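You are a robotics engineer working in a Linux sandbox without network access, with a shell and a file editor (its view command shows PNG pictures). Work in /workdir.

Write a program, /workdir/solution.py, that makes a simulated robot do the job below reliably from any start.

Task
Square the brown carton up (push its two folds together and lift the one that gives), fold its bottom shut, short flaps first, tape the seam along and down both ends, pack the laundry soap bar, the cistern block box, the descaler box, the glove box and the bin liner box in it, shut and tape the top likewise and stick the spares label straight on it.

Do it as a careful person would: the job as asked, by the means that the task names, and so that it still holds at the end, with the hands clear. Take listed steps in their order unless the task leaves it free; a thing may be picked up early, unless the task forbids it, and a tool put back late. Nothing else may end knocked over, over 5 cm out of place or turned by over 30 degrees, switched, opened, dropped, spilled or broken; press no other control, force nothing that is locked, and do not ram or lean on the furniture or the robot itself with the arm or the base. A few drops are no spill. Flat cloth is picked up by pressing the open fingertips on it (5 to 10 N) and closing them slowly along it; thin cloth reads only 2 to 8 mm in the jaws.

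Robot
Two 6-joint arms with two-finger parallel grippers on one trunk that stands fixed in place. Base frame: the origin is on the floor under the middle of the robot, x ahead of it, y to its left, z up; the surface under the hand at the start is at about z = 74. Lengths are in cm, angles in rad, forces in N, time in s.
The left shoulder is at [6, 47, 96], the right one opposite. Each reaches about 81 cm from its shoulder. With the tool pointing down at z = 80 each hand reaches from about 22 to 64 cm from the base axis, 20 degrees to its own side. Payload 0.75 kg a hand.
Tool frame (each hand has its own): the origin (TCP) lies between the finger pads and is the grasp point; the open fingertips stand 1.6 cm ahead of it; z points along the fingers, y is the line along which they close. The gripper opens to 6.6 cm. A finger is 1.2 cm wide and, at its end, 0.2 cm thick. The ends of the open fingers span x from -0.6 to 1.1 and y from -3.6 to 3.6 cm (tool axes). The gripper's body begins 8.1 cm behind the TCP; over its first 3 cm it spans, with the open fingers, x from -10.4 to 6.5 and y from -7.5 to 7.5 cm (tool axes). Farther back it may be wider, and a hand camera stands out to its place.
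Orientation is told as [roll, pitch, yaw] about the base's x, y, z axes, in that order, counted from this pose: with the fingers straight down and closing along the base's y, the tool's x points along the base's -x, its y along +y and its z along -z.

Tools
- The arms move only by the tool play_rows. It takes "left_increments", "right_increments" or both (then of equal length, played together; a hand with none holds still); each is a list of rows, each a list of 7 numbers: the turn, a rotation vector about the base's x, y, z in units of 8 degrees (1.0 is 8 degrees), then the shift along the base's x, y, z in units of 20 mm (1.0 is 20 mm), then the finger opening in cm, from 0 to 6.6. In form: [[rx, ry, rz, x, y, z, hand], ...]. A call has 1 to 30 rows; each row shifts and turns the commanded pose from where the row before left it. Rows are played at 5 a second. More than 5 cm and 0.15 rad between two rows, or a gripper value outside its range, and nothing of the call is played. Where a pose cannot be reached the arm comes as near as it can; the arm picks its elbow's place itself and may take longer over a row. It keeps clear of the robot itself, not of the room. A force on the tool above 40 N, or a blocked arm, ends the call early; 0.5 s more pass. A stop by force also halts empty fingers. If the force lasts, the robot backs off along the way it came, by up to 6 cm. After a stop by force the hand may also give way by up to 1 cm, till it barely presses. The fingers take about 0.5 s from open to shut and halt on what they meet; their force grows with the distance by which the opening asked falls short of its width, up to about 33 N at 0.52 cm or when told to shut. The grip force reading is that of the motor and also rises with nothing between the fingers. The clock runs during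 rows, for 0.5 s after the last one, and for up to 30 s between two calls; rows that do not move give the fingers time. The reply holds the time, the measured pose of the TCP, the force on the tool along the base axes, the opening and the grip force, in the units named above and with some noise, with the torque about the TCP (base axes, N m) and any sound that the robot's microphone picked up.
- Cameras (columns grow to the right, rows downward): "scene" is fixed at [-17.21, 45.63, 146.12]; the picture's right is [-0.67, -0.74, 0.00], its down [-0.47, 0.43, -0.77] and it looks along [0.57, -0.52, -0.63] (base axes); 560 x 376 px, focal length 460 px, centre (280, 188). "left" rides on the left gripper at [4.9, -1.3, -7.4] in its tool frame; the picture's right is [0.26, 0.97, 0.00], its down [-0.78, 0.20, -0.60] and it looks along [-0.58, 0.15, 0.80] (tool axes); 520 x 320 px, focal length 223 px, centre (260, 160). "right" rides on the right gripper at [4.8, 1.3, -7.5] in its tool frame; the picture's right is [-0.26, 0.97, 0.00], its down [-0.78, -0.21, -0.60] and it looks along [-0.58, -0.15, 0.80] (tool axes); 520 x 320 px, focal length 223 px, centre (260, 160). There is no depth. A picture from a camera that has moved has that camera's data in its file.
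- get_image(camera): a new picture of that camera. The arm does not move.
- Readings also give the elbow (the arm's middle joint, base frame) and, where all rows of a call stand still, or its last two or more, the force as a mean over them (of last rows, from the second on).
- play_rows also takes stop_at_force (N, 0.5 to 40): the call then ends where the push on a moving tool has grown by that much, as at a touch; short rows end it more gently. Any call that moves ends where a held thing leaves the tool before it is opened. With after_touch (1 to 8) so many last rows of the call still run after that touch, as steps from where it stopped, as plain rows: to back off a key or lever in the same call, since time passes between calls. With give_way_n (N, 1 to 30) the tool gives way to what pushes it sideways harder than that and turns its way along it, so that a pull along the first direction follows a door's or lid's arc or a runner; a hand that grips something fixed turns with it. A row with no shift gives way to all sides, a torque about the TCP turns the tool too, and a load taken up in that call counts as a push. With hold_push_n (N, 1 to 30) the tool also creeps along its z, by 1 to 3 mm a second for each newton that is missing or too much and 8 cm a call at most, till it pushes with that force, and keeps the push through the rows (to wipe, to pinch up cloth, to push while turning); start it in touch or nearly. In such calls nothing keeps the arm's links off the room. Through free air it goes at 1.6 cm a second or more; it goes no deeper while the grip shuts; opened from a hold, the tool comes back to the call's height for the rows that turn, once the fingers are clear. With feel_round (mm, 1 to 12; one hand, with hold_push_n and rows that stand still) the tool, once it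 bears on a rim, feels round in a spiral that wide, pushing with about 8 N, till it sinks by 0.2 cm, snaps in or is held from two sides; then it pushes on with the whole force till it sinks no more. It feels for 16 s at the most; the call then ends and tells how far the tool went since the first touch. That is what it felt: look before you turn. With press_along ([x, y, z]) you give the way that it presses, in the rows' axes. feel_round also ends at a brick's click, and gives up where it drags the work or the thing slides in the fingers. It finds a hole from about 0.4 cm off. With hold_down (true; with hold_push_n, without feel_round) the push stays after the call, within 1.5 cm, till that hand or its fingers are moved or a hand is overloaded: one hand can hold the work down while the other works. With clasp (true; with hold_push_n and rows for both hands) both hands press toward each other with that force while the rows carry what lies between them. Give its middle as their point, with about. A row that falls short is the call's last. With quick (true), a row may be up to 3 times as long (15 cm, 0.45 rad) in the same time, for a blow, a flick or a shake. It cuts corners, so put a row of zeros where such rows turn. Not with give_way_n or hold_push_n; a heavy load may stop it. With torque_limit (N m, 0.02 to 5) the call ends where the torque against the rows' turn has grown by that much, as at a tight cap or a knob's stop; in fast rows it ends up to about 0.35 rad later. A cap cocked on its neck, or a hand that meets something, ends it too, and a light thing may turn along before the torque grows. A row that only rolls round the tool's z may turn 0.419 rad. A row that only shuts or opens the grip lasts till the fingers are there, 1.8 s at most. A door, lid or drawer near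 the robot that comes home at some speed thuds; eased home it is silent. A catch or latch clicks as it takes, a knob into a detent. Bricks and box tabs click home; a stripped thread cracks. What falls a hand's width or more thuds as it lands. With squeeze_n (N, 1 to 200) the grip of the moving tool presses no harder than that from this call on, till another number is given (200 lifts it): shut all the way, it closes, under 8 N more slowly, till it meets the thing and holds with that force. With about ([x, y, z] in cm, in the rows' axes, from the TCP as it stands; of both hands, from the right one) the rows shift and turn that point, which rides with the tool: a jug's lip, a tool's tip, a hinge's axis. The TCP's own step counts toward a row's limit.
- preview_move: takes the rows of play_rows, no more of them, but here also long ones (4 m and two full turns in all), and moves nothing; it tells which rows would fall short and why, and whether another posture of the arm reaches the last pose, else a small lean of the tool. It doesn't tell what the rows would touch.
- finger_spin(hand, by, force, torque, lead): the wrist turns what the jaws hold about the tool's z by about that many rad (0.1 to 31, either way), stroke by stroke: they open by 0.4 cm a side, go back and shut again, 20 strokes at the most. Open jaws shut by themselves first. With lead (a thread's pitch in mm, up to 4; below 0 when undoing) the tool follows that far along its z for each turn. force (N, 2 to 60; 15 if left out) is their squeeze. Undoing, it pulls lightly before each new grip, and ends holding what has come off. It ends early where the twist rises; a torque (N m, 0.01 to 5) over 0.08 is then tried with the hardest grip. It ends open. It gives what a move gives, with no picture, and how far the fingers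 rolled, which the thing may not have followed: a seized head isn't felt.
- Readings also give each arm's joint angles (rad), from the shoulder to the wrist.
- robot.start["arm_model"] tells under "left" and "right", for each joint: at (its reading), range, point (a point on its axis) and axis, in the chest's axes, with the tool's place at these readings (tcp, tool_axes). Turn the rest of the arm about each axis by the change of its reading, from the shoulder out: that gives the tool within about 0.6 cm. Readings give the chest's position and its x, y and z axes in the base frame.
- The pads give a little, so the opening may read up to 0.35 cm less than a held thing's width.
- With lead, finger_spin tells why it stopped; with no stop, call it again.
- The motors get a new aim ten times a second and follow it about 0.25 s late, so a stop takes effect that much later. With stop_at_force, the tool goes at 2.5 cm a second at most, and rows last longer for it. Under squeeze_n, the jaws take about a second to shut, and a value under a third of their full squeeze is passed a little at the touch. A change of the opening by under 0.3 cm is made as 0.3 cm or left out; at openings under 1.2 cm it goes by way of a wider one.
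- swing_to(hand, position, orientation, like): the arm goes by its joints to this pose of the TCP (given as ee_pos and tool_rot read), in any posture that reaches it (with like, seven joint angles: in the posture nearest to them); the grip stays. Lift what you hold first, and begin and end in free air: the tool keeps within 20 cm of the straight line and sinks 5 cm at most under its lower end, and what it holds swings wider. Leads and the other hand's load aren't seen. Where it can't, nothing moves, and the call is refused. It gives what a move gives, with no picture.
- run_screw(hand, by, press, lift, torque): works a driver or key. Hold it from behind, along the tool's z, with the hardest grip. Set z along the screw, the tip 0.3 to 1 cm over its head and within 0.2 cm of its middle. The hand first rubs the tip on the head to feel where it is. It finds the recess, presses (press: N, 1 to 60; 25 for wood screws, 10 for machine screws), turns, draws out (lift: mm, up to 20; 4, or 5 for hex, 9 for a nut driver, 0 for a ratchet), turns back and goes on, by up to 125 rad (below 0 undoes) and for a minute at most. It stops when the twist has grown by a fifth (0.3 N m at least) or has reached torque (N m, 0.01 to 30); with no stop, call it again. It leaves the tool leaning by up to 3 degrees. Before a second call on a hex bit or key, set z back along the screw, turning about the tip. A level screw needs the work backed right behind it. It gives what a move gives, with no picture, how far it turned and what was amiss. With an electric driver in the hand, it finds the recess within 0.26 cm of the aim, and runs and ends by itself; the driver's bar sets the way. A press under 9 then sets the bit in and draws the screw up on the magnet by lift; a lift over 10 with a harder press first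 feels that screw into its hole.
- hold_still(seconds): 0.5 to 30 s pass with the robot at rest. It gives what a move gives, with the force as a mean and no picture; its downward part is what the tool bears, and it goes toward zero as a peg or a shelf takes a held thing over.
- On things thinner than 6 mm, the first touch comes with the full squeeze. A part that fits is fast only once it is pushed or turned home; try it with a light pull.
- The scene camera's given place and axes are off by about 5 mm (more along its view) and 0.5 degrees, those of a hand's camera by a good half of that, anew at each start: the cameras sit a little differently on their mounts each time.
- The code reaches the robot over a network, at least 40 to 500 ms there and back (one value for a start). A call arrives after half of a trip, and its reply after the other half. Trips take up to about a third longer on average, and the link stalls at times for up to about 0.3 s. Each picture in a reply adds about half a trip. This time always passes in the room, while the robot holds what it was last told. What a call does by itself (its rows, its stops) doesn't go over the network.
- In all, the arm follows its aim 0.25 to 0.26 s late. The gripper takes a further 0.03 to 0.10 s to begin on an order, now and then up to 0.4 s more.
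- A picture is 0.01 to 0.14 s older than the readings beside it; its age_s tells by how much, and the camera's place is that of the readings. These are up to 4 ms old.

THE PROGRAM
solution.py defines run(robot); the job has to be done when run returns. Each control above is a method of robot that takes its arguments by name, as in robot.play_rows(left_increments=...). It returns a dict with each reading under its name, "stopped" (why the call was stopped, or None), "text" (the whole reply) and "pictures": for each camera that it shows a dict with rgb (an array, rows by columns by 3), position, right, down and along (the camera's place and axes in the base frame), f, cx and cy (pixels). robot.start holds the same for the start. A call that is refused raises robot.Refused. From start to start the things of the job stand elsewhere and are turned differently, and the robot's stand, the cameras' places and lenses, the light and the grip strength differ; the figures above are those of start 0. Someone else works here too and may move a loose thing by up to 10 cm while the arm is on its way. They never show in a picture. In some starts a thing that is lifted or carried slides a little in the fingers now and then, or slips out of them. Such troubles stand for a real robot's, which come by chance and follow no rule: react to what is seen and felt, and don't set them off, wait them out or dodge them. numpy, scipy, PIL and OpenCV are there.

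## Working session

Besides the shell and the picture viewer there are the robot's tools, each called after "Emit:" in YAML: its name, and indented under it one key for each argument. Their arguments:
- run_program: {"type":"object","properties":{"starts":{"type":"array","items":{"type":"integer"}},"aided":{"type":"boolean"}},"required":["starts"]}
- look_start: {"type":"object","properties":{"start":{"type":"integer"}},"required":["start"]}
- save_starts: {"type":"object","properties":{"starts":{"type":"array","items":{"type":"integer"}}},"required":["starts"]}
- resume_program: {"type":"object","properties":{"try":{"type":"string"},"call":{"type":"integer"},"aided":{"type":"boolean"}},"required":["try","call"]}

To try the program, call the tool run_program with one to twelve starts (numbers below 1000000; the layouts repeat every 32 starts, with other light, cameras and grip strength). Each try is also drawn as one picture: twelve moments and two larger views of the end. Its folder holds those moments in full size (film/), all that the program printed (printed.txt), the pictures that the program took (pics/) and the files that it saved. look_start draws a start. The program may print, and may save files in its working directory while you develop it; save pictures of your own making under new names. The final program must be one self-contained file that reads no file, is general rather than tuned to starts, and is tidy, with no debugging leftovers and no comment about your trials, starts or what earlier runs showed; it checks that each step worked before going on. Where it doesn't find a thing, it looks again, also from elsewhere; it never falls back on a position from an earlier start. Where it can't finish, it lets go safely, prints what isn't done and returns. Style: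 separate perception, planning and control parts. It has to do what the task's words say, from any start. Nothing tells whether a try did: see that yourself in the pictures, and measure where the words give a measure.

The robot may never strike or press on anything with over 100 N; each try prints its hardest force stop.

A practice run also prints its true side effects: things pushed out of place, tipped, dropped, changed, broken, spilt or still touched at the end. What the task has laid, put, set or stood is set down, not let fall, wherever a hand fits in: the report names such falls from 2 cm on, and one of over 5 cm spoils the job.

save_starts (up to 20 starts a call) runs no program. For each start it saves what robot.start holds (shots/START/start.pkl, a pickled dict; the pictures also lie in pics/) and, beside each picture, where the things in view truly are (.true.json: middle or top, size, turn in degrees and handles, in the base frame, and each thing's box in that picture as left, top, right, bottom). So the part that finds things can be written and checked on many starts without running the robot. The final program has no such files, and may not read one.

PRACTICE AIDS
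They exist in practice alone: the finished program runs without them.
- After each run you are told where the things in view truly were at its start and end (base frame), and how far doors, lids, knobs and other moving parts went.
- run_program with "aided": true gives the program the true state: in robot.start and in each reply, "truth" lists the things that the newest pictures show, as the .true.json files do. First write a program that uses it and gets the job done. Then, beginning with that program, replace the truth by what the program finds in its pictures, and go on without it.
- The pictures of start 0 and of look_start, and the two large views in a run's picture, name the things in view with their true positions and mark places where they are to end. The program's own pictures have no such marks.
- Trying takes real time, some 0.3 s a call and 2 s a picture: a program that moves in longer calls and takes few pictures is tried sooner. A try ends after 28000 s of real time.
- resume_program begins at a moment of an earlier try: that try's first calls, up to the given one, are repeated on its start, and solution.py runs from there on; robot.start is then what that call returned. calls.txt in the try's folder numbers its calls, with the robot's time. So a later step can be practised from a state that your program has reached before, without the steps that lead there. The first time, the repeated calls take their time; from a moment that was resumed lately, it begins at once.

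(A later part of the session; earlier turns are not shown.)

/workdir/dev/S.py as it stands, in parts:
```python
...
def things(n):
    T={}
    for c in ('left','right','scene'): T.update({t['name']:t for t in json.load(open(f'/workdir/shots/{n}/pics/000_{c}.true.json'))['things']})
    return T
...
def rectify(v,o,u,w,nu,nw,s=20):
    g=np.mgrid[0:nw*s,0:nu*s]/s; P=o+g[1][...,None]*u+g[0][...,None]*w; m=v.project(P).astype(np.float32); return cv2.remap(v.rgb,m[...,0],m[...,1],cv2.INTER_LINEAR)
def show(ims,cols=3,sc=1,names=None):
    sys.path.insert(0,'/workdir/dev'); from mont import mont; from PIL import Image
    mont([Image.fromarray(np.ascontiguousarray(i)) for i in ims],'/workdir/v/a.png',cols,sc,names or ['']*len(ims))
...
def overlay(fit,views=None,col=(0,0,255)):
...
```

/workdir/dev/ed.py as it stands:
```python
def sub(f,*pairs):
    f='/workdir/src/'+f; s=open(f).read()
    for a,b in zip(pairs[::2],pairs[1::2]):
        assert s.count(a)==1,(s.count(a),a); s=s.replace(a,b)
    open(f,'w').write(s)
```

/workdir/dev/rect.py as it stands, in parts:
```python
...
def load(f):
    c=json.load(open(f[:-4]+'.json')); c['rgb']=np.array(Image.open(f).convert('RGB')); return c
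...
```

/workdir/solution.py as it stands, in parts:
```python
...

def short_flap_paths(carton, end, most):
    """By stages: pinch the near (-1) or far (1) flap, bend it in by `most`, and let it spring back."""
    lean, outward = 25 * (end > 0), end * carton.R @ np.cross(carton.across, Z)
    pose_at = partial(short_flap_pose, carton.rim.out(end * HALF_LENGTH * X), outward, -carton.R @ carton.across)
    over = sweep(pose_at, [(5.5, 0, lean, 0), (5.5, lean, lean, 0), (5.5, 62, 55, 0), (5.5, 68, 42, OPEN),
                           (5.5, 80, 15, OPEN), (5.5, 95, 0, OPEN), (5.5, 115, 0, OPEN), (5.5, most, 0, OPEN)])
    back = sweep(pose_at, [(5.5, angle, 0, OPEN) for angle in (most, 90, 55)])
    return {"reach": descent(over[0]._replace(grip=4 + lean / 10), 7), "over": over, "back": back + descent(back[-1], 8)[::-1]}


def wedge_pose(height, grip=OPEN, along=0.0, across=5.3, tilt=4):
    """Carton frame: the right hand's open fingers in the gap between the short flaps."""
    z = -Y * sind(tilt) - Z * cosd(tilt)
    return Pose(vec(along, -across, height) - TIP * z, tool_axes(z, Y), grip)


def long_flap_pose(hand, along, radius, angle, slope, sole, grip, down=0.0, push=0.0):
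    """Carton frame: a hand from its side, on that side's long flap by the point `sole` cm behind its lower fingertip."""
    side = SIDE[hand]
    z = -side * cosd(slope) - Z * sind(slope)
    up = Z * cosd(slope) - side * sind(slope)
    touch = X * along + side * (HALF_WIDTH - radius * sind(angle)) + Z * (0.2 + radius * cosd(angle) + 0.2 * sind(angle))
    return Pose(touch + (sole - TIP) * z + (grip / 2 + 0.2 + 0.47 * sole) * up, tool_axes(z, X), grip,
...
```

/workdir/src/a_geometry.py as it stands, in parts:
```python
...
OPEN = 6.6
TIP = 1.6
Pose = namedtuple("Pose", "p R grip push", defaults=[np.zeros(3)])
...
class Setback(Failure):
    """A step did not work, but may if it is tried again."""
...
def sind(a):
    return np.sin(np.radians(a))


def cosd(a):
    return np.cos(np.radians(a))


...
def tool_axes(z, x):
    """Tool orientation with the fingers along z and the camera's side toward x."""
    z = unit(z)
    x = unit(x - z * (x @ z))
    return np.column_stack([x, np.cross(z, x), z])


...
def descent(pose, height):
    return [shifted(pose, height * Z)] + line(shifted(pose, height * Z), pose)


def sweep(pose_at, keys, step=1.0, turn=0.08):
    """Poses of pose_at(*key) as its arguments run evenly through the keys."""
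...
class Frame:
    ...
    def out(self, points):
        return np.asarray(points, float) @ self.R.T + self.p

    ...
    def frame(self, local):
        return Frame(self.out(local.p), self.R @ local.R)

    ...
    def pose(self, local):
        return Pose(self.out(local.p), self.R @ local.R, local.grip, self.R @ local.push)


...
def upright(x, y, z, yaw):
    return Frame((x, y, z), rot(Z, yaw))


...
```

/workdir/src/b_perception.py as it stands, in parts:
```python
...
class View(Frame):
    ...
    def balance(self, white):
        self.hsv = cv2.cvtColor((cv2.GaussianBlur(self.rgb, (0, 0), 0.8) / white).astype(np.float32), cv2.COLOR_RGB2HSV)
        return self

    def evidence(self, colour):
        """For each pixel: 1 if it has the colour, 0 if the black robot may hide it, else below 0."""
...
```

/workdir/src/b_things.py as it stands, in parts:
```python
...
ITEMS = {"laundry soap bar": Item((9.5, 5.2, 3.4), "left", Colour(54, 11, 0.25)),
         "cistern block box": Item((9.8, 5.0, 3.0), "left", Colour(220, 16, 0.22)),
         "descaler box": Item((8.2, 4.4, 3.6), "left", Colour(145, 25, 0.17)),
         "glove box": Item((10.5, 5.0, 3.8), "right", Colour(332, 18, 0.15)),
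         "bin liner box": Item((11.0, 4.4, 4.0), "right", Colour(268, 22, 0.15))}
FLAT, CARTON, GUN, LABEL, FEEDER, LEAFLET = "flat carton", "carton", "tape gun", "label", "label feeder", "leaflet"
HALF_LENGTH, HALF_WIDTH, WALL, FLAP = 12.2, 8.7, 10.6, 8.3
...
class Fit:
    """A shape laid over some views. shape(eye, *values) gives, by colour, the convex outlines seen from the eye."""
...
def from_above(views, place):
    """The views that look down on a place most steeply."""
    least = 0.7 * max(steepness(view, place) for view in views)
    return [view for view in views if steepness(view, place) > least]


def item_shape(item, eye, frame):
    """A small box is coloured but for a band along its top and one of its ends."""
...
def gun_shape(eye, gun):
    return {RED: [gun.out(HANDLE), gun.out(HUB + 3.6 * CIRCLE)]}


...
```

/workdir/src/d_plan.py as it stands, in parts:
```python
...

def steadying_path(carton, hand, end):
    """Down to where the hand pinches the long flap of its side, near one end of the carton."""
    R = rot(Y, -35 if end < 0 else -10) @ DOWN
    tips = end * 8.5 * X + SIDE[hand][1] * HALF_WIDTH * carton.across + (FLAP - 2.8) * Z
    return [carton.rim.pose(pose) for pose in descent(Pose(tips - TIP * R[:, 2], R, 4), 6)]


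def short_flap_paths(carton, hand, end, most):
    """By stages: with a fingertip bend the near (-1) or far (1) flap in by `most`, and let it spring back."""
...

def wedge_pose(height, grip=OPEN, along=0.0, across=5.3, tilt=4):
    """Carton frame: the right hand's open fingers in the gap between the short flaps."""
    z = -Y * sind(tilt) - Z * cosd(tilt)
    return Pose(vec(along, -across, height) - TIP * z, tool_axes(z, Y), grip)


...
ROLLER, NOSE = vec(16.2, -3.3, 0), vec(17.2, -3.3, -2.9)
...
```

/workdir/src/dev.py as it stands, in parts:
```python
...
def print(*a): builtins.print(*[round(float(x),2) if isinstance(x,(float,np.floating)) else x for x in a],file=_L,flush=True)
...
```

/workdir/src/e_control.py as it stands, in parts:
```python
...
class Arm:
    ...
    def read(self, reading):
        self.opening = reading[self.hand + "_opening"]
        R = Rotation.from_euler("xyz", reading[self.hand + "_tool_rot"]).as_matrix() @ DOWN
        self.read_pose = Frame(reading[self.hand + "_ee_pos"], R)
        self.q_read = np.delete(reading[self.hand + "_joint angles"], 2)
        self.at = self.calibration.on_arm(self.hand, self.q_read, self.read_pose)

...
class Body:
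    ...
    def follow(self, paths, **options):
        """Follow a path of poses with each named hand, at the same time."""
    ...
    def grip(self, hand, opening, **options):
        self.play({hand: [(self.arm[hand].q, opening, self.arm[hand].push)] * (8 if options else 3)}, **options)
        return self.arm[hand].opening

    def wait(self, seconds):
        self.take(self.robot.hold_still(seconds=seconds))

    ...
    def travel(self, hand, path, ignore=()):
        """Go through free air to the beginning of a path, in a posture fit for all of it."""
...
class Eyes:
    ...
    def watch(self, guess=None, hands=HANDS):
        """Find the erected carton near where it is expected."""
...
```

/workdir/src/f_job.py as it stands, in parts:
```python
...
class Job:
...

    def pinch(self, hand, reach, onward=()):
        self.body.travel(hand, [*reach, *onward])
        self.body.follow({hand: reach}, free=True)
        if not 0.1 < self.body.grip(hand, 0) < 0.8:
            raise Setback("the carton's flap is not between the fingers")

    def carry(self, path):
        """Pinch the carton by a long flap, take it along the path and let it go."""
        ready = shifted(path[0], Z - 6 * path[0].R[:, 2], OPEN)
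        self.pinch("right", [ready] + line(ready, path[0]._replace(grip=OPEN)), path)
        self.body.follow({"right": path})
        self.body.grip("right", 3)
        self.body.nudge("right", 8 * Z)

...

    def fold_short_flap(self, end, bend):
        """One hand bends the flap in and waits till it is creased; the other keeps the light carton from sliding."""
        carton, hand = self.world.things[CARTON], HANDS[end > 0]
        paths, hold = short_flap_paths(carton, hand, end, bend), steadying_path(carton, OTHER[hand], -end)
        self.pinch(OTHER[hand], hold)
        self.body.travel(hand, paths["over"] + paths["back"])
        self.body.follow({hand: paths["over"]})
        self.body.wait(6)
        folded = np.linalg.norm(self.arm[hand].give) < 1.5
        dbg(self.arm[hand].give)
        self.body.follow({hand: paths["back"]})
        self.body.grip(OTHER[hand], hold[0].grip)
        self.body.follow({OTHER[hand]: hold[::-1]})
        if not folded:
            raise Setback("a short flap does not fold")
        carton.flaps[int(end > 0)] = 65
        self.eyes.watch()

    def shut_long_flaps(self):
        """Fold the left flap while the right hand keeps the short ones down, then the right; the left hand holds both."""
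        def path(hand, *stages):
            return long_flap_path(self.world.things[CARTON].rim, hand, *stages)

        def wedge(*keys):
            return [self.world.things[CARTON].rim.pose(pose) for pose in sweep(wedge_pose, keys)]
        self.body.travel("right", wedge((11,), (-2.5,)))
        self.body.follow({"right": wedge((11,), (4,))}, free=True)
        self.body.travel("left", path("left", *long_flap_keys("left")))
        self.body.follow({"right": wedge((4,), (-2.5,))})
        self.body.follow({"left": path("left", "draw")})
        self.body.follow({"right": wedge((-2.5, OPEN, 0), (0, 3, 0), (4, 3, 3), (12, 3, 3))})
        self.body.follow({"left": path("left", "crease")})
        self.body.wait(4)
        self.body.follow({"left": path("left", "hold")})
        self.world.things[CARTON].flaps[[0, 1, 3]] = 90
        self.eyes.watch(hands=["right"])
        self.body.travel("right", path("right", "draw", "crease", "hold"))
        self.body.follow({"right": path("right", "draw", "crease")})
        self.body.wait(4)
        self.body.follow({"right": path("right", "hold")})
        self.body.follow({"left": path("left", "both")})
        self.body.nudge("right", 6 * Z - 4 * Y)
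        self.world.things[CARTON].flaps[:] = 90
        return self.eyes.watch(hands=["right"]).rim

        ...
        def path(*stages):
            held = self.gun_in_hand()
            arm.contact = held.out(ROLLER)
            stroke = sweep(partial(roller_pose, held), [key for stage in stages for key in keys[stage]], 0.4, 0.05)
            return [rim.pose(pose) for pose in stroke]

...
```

Emit:
resume_program:
  try: "088_start10"
  call: 122
  aided: true

```text
start 10: the program ran to its end; ended at 350 s after 29 calls; force stops 0; side effects: sp carton left bottom is still touched; picture: runs/091_start10/film.png
truly, at the start (base frame, cm): brown carton middle [38.3, -12.6, 74.2], turned -81.0 degrees; laundry soap bar middle [36.8, 33.6, 75.7], turned 66.0 degrees; brown carton inside top [33.6, -13.3, 82.8], turned -81.0 degrees; cistern block box middle [28.8, 13.2, 75.5], turned -10.0 degrees; descaler box middle [25.2, 26.7, 75.8], turned -92.0 degrees; glove box middle [28.2, -46.0, 75.9], turned 1.0 degrees; bin liner box middle [47.2, -48.7, 76.0], turned 1.0 degrees; spares label middle [44.1, 13.5, 81.5], turned -108.0 degrees; brown carton back bottom flap middle [31.3, -30.8, 75.2], turned to 0.0 degrees (shut 90.0, open 0.0); brown carton back wall middle [40.9, -29.3, 75.2], turned to 178.0 degrees (shut 90.0, open 0.0); brown carton front bottom flap middle [28.7, -14.0, 74.2], turned to 0.0 degrees (shut 90.0, open 0.0); brown carton left bottom flap middle [28.6, -10.5, 74.9], turned to 0.0 degrees (shut 90.0, open 0.0); brown carton left wall middle [37.7, -9.1, 74.9], turned to 2.0 degrees (shut 90.0, open 0.0); brown carton back top flap middle [50.4, -27.9, 75.2], turned to 0.0 degrees (shut 90.0, open 0.0);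 brown carton front top flap middle [47.8, -11.1, 74.2], turned to 0.0 degrees (shut 90.0, open 0.0); brown carton left top flap middle [46.9, -7.7, 74.9], turned to 0.0 degrees (shut 90.0, open 0.0)
truly, at the end (base frame, cm): brown carton middle [35.7, 1.7, 87.9], turned 178.0 degrees; laundry soap bar middle [36.8, 33.6, 75.7], turned 66.0 degrees; brown carton inside top [35.5, -7.0, 92.7], turned 178.0 degrees; cistern block box middle [28.8, 13.2, 75.5], turned -10.0 degrees; descaler box middle [25.2, 26.7, 75.8], turned -92.0 degrees; glove box middle [28.2, -46.1, 75.9], turned 1.0 degrees; spares label middle [44.1, 13.5, 81.5], turned -108.0 degrees; brown carton left bottom flap middle [44.4, -7.1, 89.8], turned to 134.8 degrees (shut 90.0, open 0.0); brown carton left wall middle [47.4, -7.3, 87.9], turned to 88.2 degrees (shut 90.0, open 0.0); brown carton front bottom flap middle [35.8, 1.7, 97.6], turned to 0.3 degrees (shut 90.0, open 0.0); brown carton back wall middle [34.8, -15.6, 87.9], turned to 91.7 degrees (shut 90.0, open 0.0); brown carton back bottom flap middle [34.8, -15.7, 97.6], turned to -1.4 degrees (shut 90.0, open 0.0); brown carton right bottom flap middle [27.3, -6.9, 93.9], turned to 76.1 degrees (shut 90.0, open 0.0); brown carton front top flap middle [35.7, 1.6, 78.3], turned to 1.3 degrees (shut 90.0, open 0.0); brown carton back top flap middle [34.7, -15.6, 78.3], turned to 0.8 degrees (shut 90.0, open 0.0); brown carton right wall middle [23.1, -6.6, 88.0], turned to 88.3 degrees (shut 90.0, open 0.0)
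truly, parts that move: brown carton back bottom flap turns from 90 (shut) to 0 (open) degrees: 0 at the start, -1.5 to 0 on the way, -1.4 at the end; brown carton back wall turns from 90 (shut) to 0 (open) degrees: 178 at the start, 91.7 to 178 on the way, 91.7 at the end; brown carton front bottom flap turns from 90 (shut) to 0 (open) degrees: 0 at the start, 0 to 1.1 on the way, 0.3 at the end; brown carton left bottom flap turns from 90 (shut) to 0 (open) degrees: 0 at the start, 0 to 134.8 on the way, 134.8 at the end; brown carton left wall turns from 90 (shut) to 0 (open) degrees: 2 at the start, 2 to 88.2 on the way, 88.2 at the end; brown carton back top flap turns from 90 (shut) to 0 (open) degrees: 0 at the start, -1.6 to 1.6 on the way, 0.8 at the end; brown carton front top flap turns from 90 (shut) to 0 (open) degrees: 0 at the start, 0 to 3.4 on the way, 1.3 at the end; brown carton left top flap turns from 90 (shut) to 0 (open) degrees: 0 at the start, 0 to 0 on the way, 0 at the end
```

```bash
cd /workdir; dev/l 700
```

```text
/workdir/runs/091_start10 151 349.7 s get_image
128 25 [35.7  -7.15 88.1 ] 178.0 90 bb-1.5 bt1.2 bw92.4 fb1.1 lb22.5 lw87.6 rb76.2 rw87.6 r[ 0.3 -0.1 -0.1] 0.23
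131 58 [35.25 -7.05 88.1 ] 178.0 90 bb-1.5 bt1.1 bw92.4 fb0.6 lb52.4 lw87.6 rb76.2 rw87.6 r[ 0.1 -0.1  0.4] 0.27
133 soft [34.95 -7.1  87.9 ] 179.0 90 bb-1.5 bt1.1 bw92.4 fb0.6 lb49.0 lw87.6 rb76.2 rw87.6 r[ 0.1 -0.2  0.3] 0.42
136 72 [34.95 -6.95 87.9 ] 179.0 90 bb-1.5 bw92.4 fb0.6 ft1.1 lb55.2 lw87.6 rb76.2 rw87.6 r[0.5 0.  1. ] 0.38
139 85 [34.95 -6.7  87.9 ] 179.0 90 bb-1.5 bt-1.3 bw92.4 fb0.5 ft2.8 lb59.3 lw87.6 rb76.2 rw87.6 r[0.5 0.3 1.8] 0.72
142 98 [35.55 -6.65 88.4 ] 178.0 90 bb-1.5 bt-1.6 bw92.3 ft3.4 lb73.6 lw87.6 rb77.2 rw87.7 r[0.5 0.4 1.9] 1.67
145 98 [34.95 -6.75 87.9 ] 178.0 90 bb-1.5 bw92.3 ft2.2 lb83.0 lw87.6 rb76.3 rw87.7 r[0.4 0.3 1.3] 3.12
148 98 [34.85 -7.05 87.9 ] 178.0 90 bb-1.5 bt1.6 bw91.7 ft0.5 lb86.2 lw87.6 rb76.2 rw87.7 r[ 0.6 -0.1  1. ] 6.61
151 135 [35.25 -6.95 87.9 ] 178.0 90 bb-1.4 bt0.8 bw91.7 ft1.3 lb134.8 lw87.6 rb76.1 rw87.7 r[0.  0.2 0.8] 6.57
```

```bash
cd /workdir; PYTHONPATH=dev python3 - <<'E'
from ed import sub
s=open('src/d_plan.py').read()
a=s.index('def steadying_path'); b=s.index('def wedge_pose')
s=s[:a]+'''def short_flap_paths(carton, end, most):
    """By stages: pinch the near (-1) or far (1) flap, bend it in by `most`, and let it spring back.

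    The fingers open only when the flap is nearly level: a flap that is merely pushed shoves the light carton along.
    """
    outward, first = end * np.cross(carton.across, Z), 25 * (end > 0)

    def along(angle):
        return Z * cosd(angle) - outward * sind(angle)

    def pose_at(radius, angle, lean, grip):
        z = carton.across * sind(14) - along(lean) * cosd(14)
        outer_tip = end * HALF_LENGTH * X + radius * along(angle) + 2 * carton.across
        return carton.rim.pose(Pose(outer_tip - TIP * z - along(lean - 90) * grip / 2, tool_axes(z, -carton.across), grip))
    over = sweep(pose_at, [(6, 0, first, 0), (6, first, first, 0), (6, 58, 55, 0), (6, 74, 53, 0), (6, 94, 47, 1.3),
                           (5.8, 100, 28, 3), (5.5, 105, 5, OPEN), (5.5, most, 3, OPEN)], 0.6)
    back = sweep(pose_at, [(5.5, angle, 3, OPEN) for angle in (most, 90, 55)])
    return {"reach": descent(over[0]._replace(grip=4 + first / 10), 7), "over": over,
            "back": back + descent(back[-1], 7)[::-1]}


'''+s[b:]
open('src/d_plan.py','w').write(s)
s=open('src/f_job.py').read()
a=s.index('    def fold_short_flap'); b=s.index('    def shut_long_flaps')
s=s[:a]+'''    def fold_short_flap(self, end, bend):
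        carton = self.world.things[CARTON]
        paths = short_flap_paths(carton, end, bend)
        self.pinch(paths["reach"], paths["over"] + paths["back"])
        self.body.follow({"right": paths["over"]})
        self.body.wait(6)
        if np.linalg.norm(self.arm["right"].give) > 1.8:
            raise Setback("a short flap does not fold")
        self.body.follow({"right": paths["back"]})
        carton.flaps[int(end > 0)] = 65
        self.eyes.watch()

'''+s[b:]
open('src/f_job.py','w').write(s)
sub('f_job.py','''    def pinch(self, hand, reach, onward=()):
        self.body.travel(hand, [*reach, *onward])
        self.body.follow({hand: reach}, free=True)
        if not 0.1 < self.body.grip(hand, 0) < 0.8:''','''    def pinch(self, reach, onward):
        self.body.travel("right", reach + onward)
        self.body.follow({"right": reach}, free=True)
        if not 0.1 < self.body.grip("right", 0) < 0.8:''','self.pinch("right", [ready]','self.pinch([ready]')
E
dev/go 088 106 3
```

```text
(no output)
```

Emit:
resume_program:
  try: "088_start10"
  call: 106
  aided: true

```text
start 10: the program ran to its end; ended at 849 s after 232 calls; force stops 0; side effects: none; picture: runs/092_start10/film.png
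truly, at the start (base frame, cm): brown carton middle [38.3, -12.6, 74.2], turned -81.0 degrees; laundry soap bar middle [36.8, 33.6, 75.7], turned 66.0 degrees; brown carton inside top [33.6, -13.3, 82.8], turned -81.0 degrees; cistern block box middle [28.8, 13.2, 75.5], turned -10.0 degrees; descaler box middle [25.2, 26.7, 75.8], turned -92.0 degrees; glove box middle [28.2, -46.0, 75.9], turned 1.0 degrees; bin liner box middle [47.2, -48.7, 76.0], turned 1.0 degrees; spares label middle [44.1, 13.5, 81.5], turned -108.0 degrees; brown carton back bottom flap middle [31.3, -30.8, 75.2], turned to 0.0 degrees (shut 90.0, open 0.0); brown carton back wall middle [40.9, -29.3, 75.2], turned to 178.0 degrees (shut 90.0, open 0.0); brown carton front bottom flap middle [28.7, -14.0, 74.2], turned to 0.0 degrees (shut 90.0, open 0.0); brown carton left bottom flap middle [28.6, -10.5, 74.9], turned to 0.0 degrees (shut 90.0, open 0.0); brown carton left wall middle [37.7, -9.1, 74.9], turned to 2.0 degrees (shut 90.0, open 0.0); brown carton back top flap middle [50.4, -27.9, 75.2], turned to 0.0 degrees (shut 90.0, open 0.0); brown carton front top flap middle [47.8, -11.1, 74.2], turned to 0.0 degrees (shut 90.0, open 0.0); brown carton left top flap middle [46.9, -7.7, 74.9], turned to 0.0 degrees (shut 90.0, open 0.0)
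truly, at the end (base frame, cm): brown carton middle [33.3, 1.7, 79.5], turned -3.0 degrees; laundry soap bar middle [36.8, 33.6, 75.7], turned 66.0 degrees; cistern block box middle [28.8, 13.2, 75.5], turned -10.0 degrees; descaler box middle [25.2, 26.7, 75.8], turned -92.0 degrees; glove box middle [28.2, -46.1, 75.9], turned 1.0 degrees; bin liner box middle [38.3, -72.0, 76.0], turned -8.0 degrees; spares label middle [44.1, 13.5, 81.5], turned -108.0 degrees; label feeder middle [46.5, 12.7, 77.7], turned -108.0 degrees; brown carton front top flap middle [33.3, 1.6, 89.1], turned to 1.2 degrees (shut 90.0, open 0.0); brown carton back top flap middle [32.9, -15.7, 89.1], turned to -1.3 degrees (shut 90.0, open 0.0); red tape gun middle [44.6, -60.4, 76.9], turned 3.0 degrees; brown carton back wall middle [32.9, -15.6, 79.5], turned to 92.1 degrees (shut 90.0, open 0.0); brown carton front bottom flap middle [33.1, -2.6, 74.2], turned to 90.1 degrees (shut 90.0, open 0.0); brown carton right top flap middle [45.3, -7.6, 88.7], turned to -0.0 degrees (shut 90.0, open 0.0); brown carton left top flap middle [21.0, -6.3, 88.7], turned to 0.3 degrees (shut 90.0, open 0.0); brown carton right wall middle [45.3, -7.7, 79.5], turned to 87.9 degrees (shut 90.0, open 0.0)
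truly, parts that move: brown carton back bottom flap turns from 90 (shut) to 0 (open) degrees: 0 at the start, -2.1 to 90.3 on the way, 90.1 at the end; brown carton back wall turns from 90 (shut) to 0 (open) degrees: 178 at the start, 92.1 to 178 on the way, 92.1 at the end; brown carton front bottom flap turns from 90 (shut) to 0 (open) degrees: 0 at the start, 0 to 90.3 on the way, 90.1 at the end; brown carton left bottom flap turns from 90 (shut) to 0 (open) degrees: 0 at the start, 0 to 138.1 on the way, 89.9 at the end; brown carton left wall turns from 90 (shut) to 0 (open) degrees: 2 at the start, 2 to 87.9 on the way, 87.9 at the end; brown carton back top flap turns from 90 (shut) to 0 (open) degrees: 0 at the start, -1.3 to 2.3 on the way, -1.3 at the end; brown carton front top flap turns from 90 (shut) to 0 (open) degrees: 0 at the start, 0 to 2.5 on the way, 1.2 at the end; brown carton left top flap turns from 90 (shut) to 0 (open) degrees: 0 at the start, 0 to 0.3 on the way, 0.3 at the end
```

```bash
cd /workdir; dev/l 300
```

```text
/workdir/runs/092_start10 338 848.6 s get_image
106 shut_and_tape bottom 140 78
106 fold_short_flap -1 140
   c 122 5 (35.8 -7.4 -6) sh-3 [65  3  1  3] e[-0.3  0.3 -0.2] y174.0 rb81 lw88
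122 fold_short_flap 1 140
   c 138 5 (35.4 -7.2 -7) sh-2 [65 65  1  4] e[-0.5  0.4 -0.2] y173.0 lb83 rb80 lw88
138 carry
   c 153 5 (35.2 -6.8 1) sh-2 [65 65  1  4] e[-0.4  0.2 -0.2] y-179.0 lb83 rb80 lw88
153 shut_long_flaps
   c 171 3 (35.4 -6.1 1) sh-4 [90 90  3 89] e[-0.3  0.2 -0.2] y-179.0 fb90 lb90 rb90 lw88
   c 187 3 (35.1 -6.2 2) sh-3 [90 90 91 89] e[-0.5  0.1 -0.2] y-180.0 bb90 fb89 lb90 rb90 lw88
187 take_gun
204 tape_seam 78
   h 209 (([ 0.3,  0. , -0.4]), 0)
  ! 213 ['heard: rip, rip, rip']
  ! 217 ['heard: rip, rip, rip']
  ! 224 ['heard: snap']
   h 226 (([ 0.6,  0. , -0. ]), 0)
   h 229 (([0.4, 0. , 0.4]), -4)
  ! 231 ['heard: snap']
236 put_gun_back
   h 243 (([ 0.6,  0. , -0.3]), 1)
   c 258 5 (35.2 -6.0 1) sh-2 [90 90 94 93] e[-0.5  0.2 -0.2] y-180.0 bb90 fb90 lb90 rb90 lw88
258 turn_over
   c 278 5 (41.1 -5.9 2) sh2 [ 0  0 -1  2] e[-0.4  0.3  0.1] y-87.0 bb90 fb90 lb90 rb90 lw88
278 carry
   c 295 5 (32.6 -6.6 -4) sh2 [ 0  0 -1  2] e[-0.5  0.3 -0. ] y-3.0 bb90 fb90 lb90 rb90 lw88
295 pack laundry
   c 304 5 (32.7 -6.7 -3) sh1 [ 0  0 -1  3] e[-0.4  0.2 -0. ] y-3.0 bb90 fb90 lb90 rb90 lw88
   f 310 laundry (35.3 34.3 -114) e(-1.5 0.7 -180)
   f 317 laundry (35.2 34.3 -114) e(-1.6 0.7 -180)
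   f 324 laundry (35.2 34.3 -114) e(-1.6 0.7 -180)
   f 331 laundry (35.2 34.3 -114) e(-1.6 0.7 -180)
   f 338 laundry (35.2 34.3 -114) e(-1.6 0.7 -180)
EXC Setback('the laundry soap bar does not stay in its place') [('run', 2062), ('g', 2024), ('pack', 1709), ('pick', 1672), ('approach', 1661)]
```

```bash
cd /workdir; cat >> dev/S.py <<'E'
import io,zlib
class _U(pickle.Unpickler):
    def persistent_load(s,n): return globals().get(n)
def rundir(run): return sorted(glob.glob(f'/workdir/runs/{run}*'))[-1]
def fits(run,kind=None,ns=None):
    """(n,kind,data,T)"""
    from PIL import Image
    d=rundir(run); P=sorted([x for x in glob.glob(d+'/pics/*.png') if '/000_' not in x],key=lambda x:int(os.path.basename(x).split('_')[0])); f=open(d+'/fits.pkl','rb'); O=[]
    try:
        while 1:
            n,k,b=pickle.load(f)
            if (kind and not (k in kind if not isinstance(kind,str) else k.startswith(kind))) or (ns and n not in ns): continue
            data,T,W=_U(io.BytesIO(zlib.decompress(b))).load()
            for v in data[0]:
                assert v.name in P[v.k-1],(v.name,P[v.k-1]); v.rgb=np.array(Image.open(P[v.k-1]).convert('RGB')); v.balance(W[v.name])
            yield n,k,data,T
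    except EOFError: pass
E
ls runs/092*/pics | head -4; cat > /tmp/t.py <<'E'
exec(open('/workdir/dev/S.py').read())
ims=[]
for n,k,(V,o),T in list(fits('092','laundry'))[:2]:
    t=T[k]; it=ITEMS[k]; V=from_above(V,o.p)
    for F in (o,upright(*t['centre'],t['yaw'])):
        f=Fit(lambda eye:item_shape(it,eye,F),V,()); print(n,F.p,F.yaw,f.score,f.support)
    ims+=overlay(Fit(lambda eye:item_shape(it,eye,o),V,()))
    ims+=[np.uint8(np.dstack([(v.evidence(it.colour)[::-1,::-1]+1)*127]*3)) for v in V]
for n,k,(V,o,tool,held),T in list(fits('092','held'))[1:8:3]:
    ims+=overlay(Fit(lambda eye:gun_shape(eye,tool.frame(o)),V,()))
show(ims,4,.8)
E
python3 /tmp/t.py
```

```text
136_scene.json
136_scene.png
146_right.json
146_right.pngTraceback (most recent call last):
  File "/tmp/t.py", line 3, in <module>
    for n,k,(V,o),T in list(fits('092','laundry'))[:2]:
                       ~~~~^^^^^^^^^^^^^^^^^^^^^^^
  File "<string>", line 112, in fits
AssertionError: ('left', '/workdir/runs/092_start10/pics/347_scene.png')
```

View /workdir/v/a.png

```text
The path /workdir/v/a.png does not exist. Please provide a valid path.
```

```bash
cd /workdir; sed -i "s/f=open(d+'\/fits.pkl','rb'); O=\[\]/f=open(d+'\/fits.pkl','rb'); g=[l for l in open(d+'\/calls.txt')][-(len(replies(run))-1):]; P=P[-sum('get_image' in l for l in g):]/" dev/S.py; python3 /tmp/t.py
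```

```text
310 [35.25 34.33 75.7 ] -113.6303147000478 4988.4634 0.8333333333333334
310 [36.8 33.6 75.7] 66.0 4450.679 0.7982328893577739
312 [36.65 33.7  75.7 ] 65.0507968411834 5630.646 0.8201100664985095
312 [36.8 33.6 75.7] 66.0 5362.5996 0.7971096950386891
```

View /workdir/v/a.png

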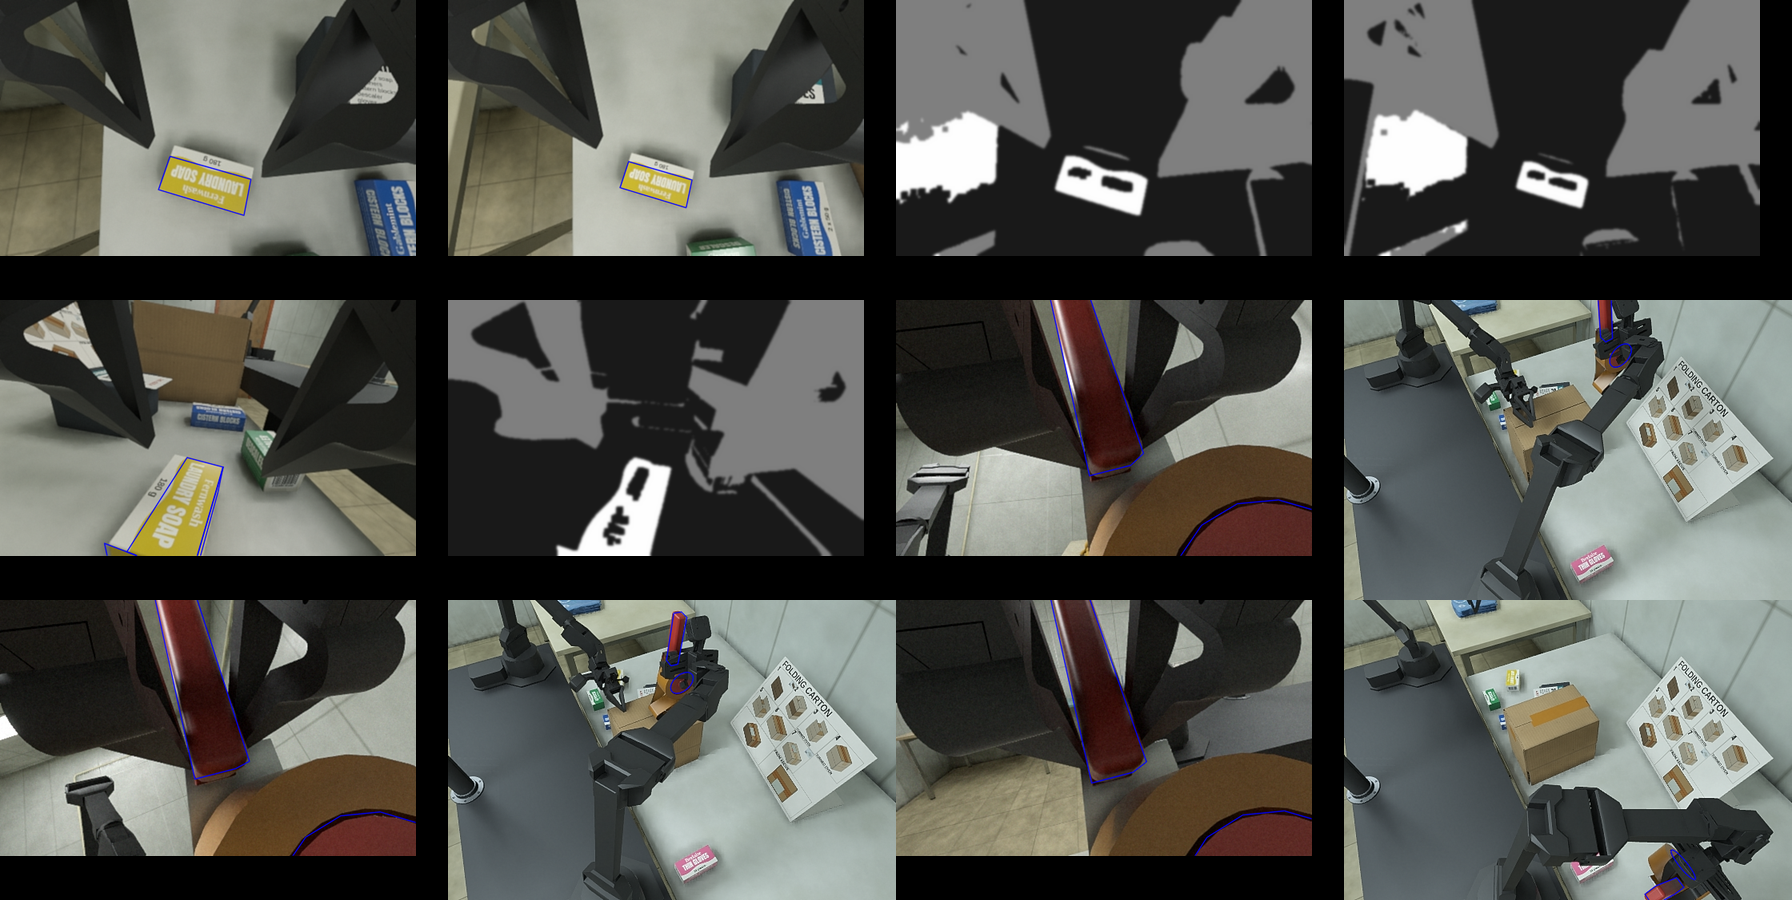

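```bash
cd /workdir; dev/r 092 204 236; cat > /tmp/t.py <<'E'
exec(open('/workdir/dev/S.py').read())
ims=[]
for n,k,(V,o,g),T in fits('092','carton',[258,278]):
    ims+=[v.rgb if v.name=='scene' else v.rgb[::-1,::-1] for v in V]
show(ims,5,.7)
E
python3 /tmp/t.py
```

```text
204 play_ 541.5 l[25.4 -9.2 96.2] F[1 0 8] o6.46 r[ 43.6 -23.7 111.5] F[ 3  1 -6] o2.17 
207 play_ 544.8 l[25.4 -9.2 96.2] F[ 1  1 10] o6.46 r[ 52.5  -4.3 114.8] F[-14  -6  -9] o2.17 
210 play_ 551.0 l[25.4 -9.2 96.2] F[0 0 9] o6.46 r[ 52.4  -4.5 104.6] F[15  8 -5] o2.17 
213 play_ 555.7 l[25.4 -9.3 96.2] F[0 0 9] o6.42 r[ 52.1  -4.5 110.5] F[10  4 -6] o2.2 rip, rip, rip
216 play_ 560.5 l[25.4 -9.3 96.2] F[ 0 -1  9] o6.42 r[ 49.   -4.7 111.7] F[12  7  3] o2.17 rip
217 play_ 564.8 l[25.4 -9.3 96.2] F[ 0  0 10] o6.42 r[ 41.4  -4.9 111.4] F[10  6  1] o2.17 rip, rip, rip
218 play_ 570.0 l[24.9 -0.7 93.6] F[ 3 -4 11] o0.0 r[ 41.3  -4.9 111.3] F[9 4 1] o2.17 
221 play_ 576.8 l[24.9 -0.7 93.6] F[ 2 -4 11] o0.0 r[ 29.9  -5.5 112.1] F[ 9  5 -3] o2.17 rip, rip
222 play_ 583.4 l[24.9 -0.7 93.6] F[ 2 -3 11] o0.0 r[ 18.6  -6.  112.8] F[ 6  6 -2] o2.17 
223 play_ 590.0 l[24.9 -0.7 93.6] F[ 2 -4 11] o0.0 r[  8.1  -6.5 107.1] F[1 0 1] o2.17 
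224 play_ 596.4 l[24.9 -0.7 93.6] F[ 3 -3 11] o0.0 r[  2.3  -6.7 100. ] F[-1  0  1] o2.17 snap
227 play_ 600.6 l[24.9 -0.6 93.6] F[-1  1 13] o0.0 r[ 3.2 -6.7 96.5] F[ 0  2 -3] o2.28 rip
230 play_ 605.8 l[24.9 -0.6 93.6] F[-1  1 12] o0.0 r[ -0.3  -6.7 102.4] F[  0   0 -11] o2.28 
231 play_ 610.5 l[24.9 -0.6 93.6] F[-1  1 11] o0.0 r[ -1.1  -6.8 110.9] F[ -2   1 -10] o2.28 snap
232 play_ 612.3 l[ 25.3   2.5 100.4] F[ 0 -1 -5] o0.0 r[ -1.1  -6.8 110.9] F[ -1   2 -10] o2.28 
233 play_ 615.6 l[ 36.6   6.5 104.9] F[ 2 -3 -1] o6.57 r[ -1.1  -6.8 110.9] F[ -2   2 -10] o2.28 
234 swing 616.9 l[ 48.2  21.7 108.9] F[ 6 -3 -1] o6.57 r[ -1.1  -6.8 110.9] F[ -1   1 -10] o2.28 
235 play_ 620.7 l[ 39.9  45.7 104.5] F[ 6 -2  1] o6.57 r[ -1.1  -6.8 110.9] F[ -2   2 -10] o2.28 
236 play_ 624.2 l[ 30.5  46.4 103.8] F[ 3 -1  0] o6.57 r[ -1.1  -6.8 110.9] F[ 0  2 -9] o2.28 
```

View /workdir/v/a.png

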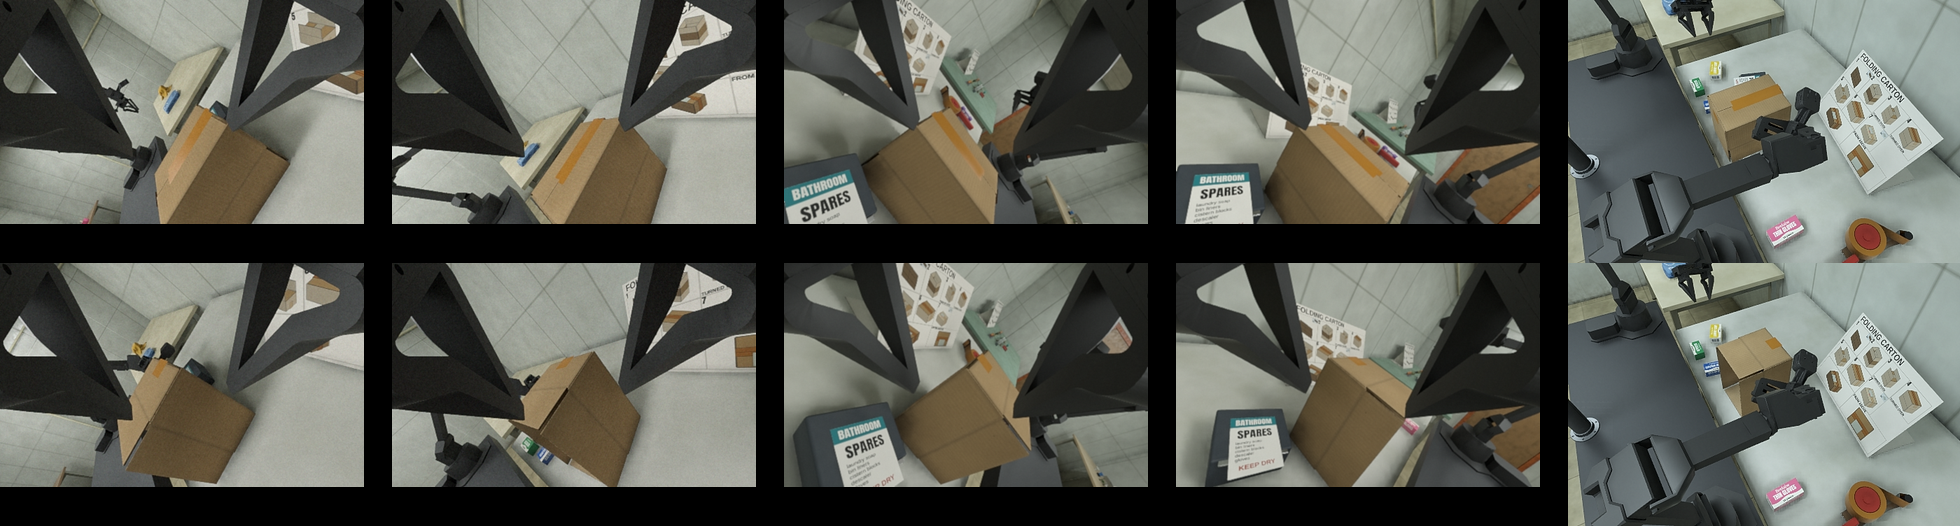

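```bash
cd /workdir; grep -l "snap" runs/0[5-8]*/log.txt | tr '\n' ' '; echo; for r in 077 078 085; do echo $r; grep -h "heard" runs/$r*/log.txt | tr '\n' ' ' | sed "s/heard: //g; s/[]['!]//g; s/  */ /g"; echo; done; cat > /tmp/t.py <<'E'
exec(open('/workdir/dev/S.py').read())
ims=[]
for n,k,(V,o,g),T in fits('092','carton',[258]):
    ims+=[rectify(v,o.rim.out((-15,6,.3)),o.R[:,0],-o.R[:,1],30,12) for v in V[1:]]
for i in ims:
    for x in range(0,600,20): i[:6+6*(x%100==0),x]=255
show(ims,2,1)
for n,k,(V,o,tool,held),T in fits('092','held'):
    print(n,tool.out(held.out(ROLLER)),tool.out(o.out(ROLLER)),T['red tape gun']['handles'][0],T['red tape gun']['n'],tool.out(held.out((-7.25,0,0))),T['brown carton back wall']['centre'])
E
python3 /tmp/t.py
```

```text
runs/059_start10/log.txt runs/065_start10/log.txt runs/066_start10/log.txt runs/067_start10/log.txt runs/068_start10/log.txt runs/069_start10/log.txt runs/070_start10/log.txt runs/073_start10/log.txt runs/074_start10/log.txt runs/083_start10/log.txt 
077

078

085

206 [ 42.59 -19.47  94.82] [ 42.28 -20.01  94.48] [43.3, -26.5, 117.4] 206 [ 42.97 -26.25 117.51] [35.4, -15.0, 87.9]
209 [51.88 -5.66 97.48] [51.92 -6.19 97.33] [51.9, -5.8, 121.0] 209 [ 51.42  -5.47 121.16] [35.4, -15.0, 87.9]
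212 [49.91 -5.98 87.59] [49.93 -6.44 87.46] [52.7, -5.9, 111.0] 212 [ 52.31  -5.58 111.15] [35.4, -15.0, 87.9]
215 [48.82 -5.69 93.54] [48.82 -5.53 93.1 ] [52.4, -6.2, 116.6] 215 [ 52.06  -5.68 117.  ] [35.4, -15.1, 87.9]
220 [35.76 -6.14 94.99] [35.7  -5.61 94.65] [42.5, -6.4, 117.4] 220 [ 42.15  -5.85 117.79] [35.4, -15.1, 87.9]
226 [20.3  -6.68 92.69] [20.83 -6.73 92.57] [-1.0, -8.3, 101.0] 226 [ -1.82  -7.93 101.05] [35.4, -15.1, 87.9]
229 [21.38 -6.69 89.41] [21.78 -5.34 89.31] [0.0, -7.9, 98.1] 229 [-0.81 -7.84 97.62] [35.5, -15.1, 87.9]
243 [ 45.34 -65.    84.23] [ 46.17 -64.97  84.21] [31.7, -62.4, 102.5] 243 [ 30.89 -62.28 102.79] [35.5, -14.9, 87.9]
```

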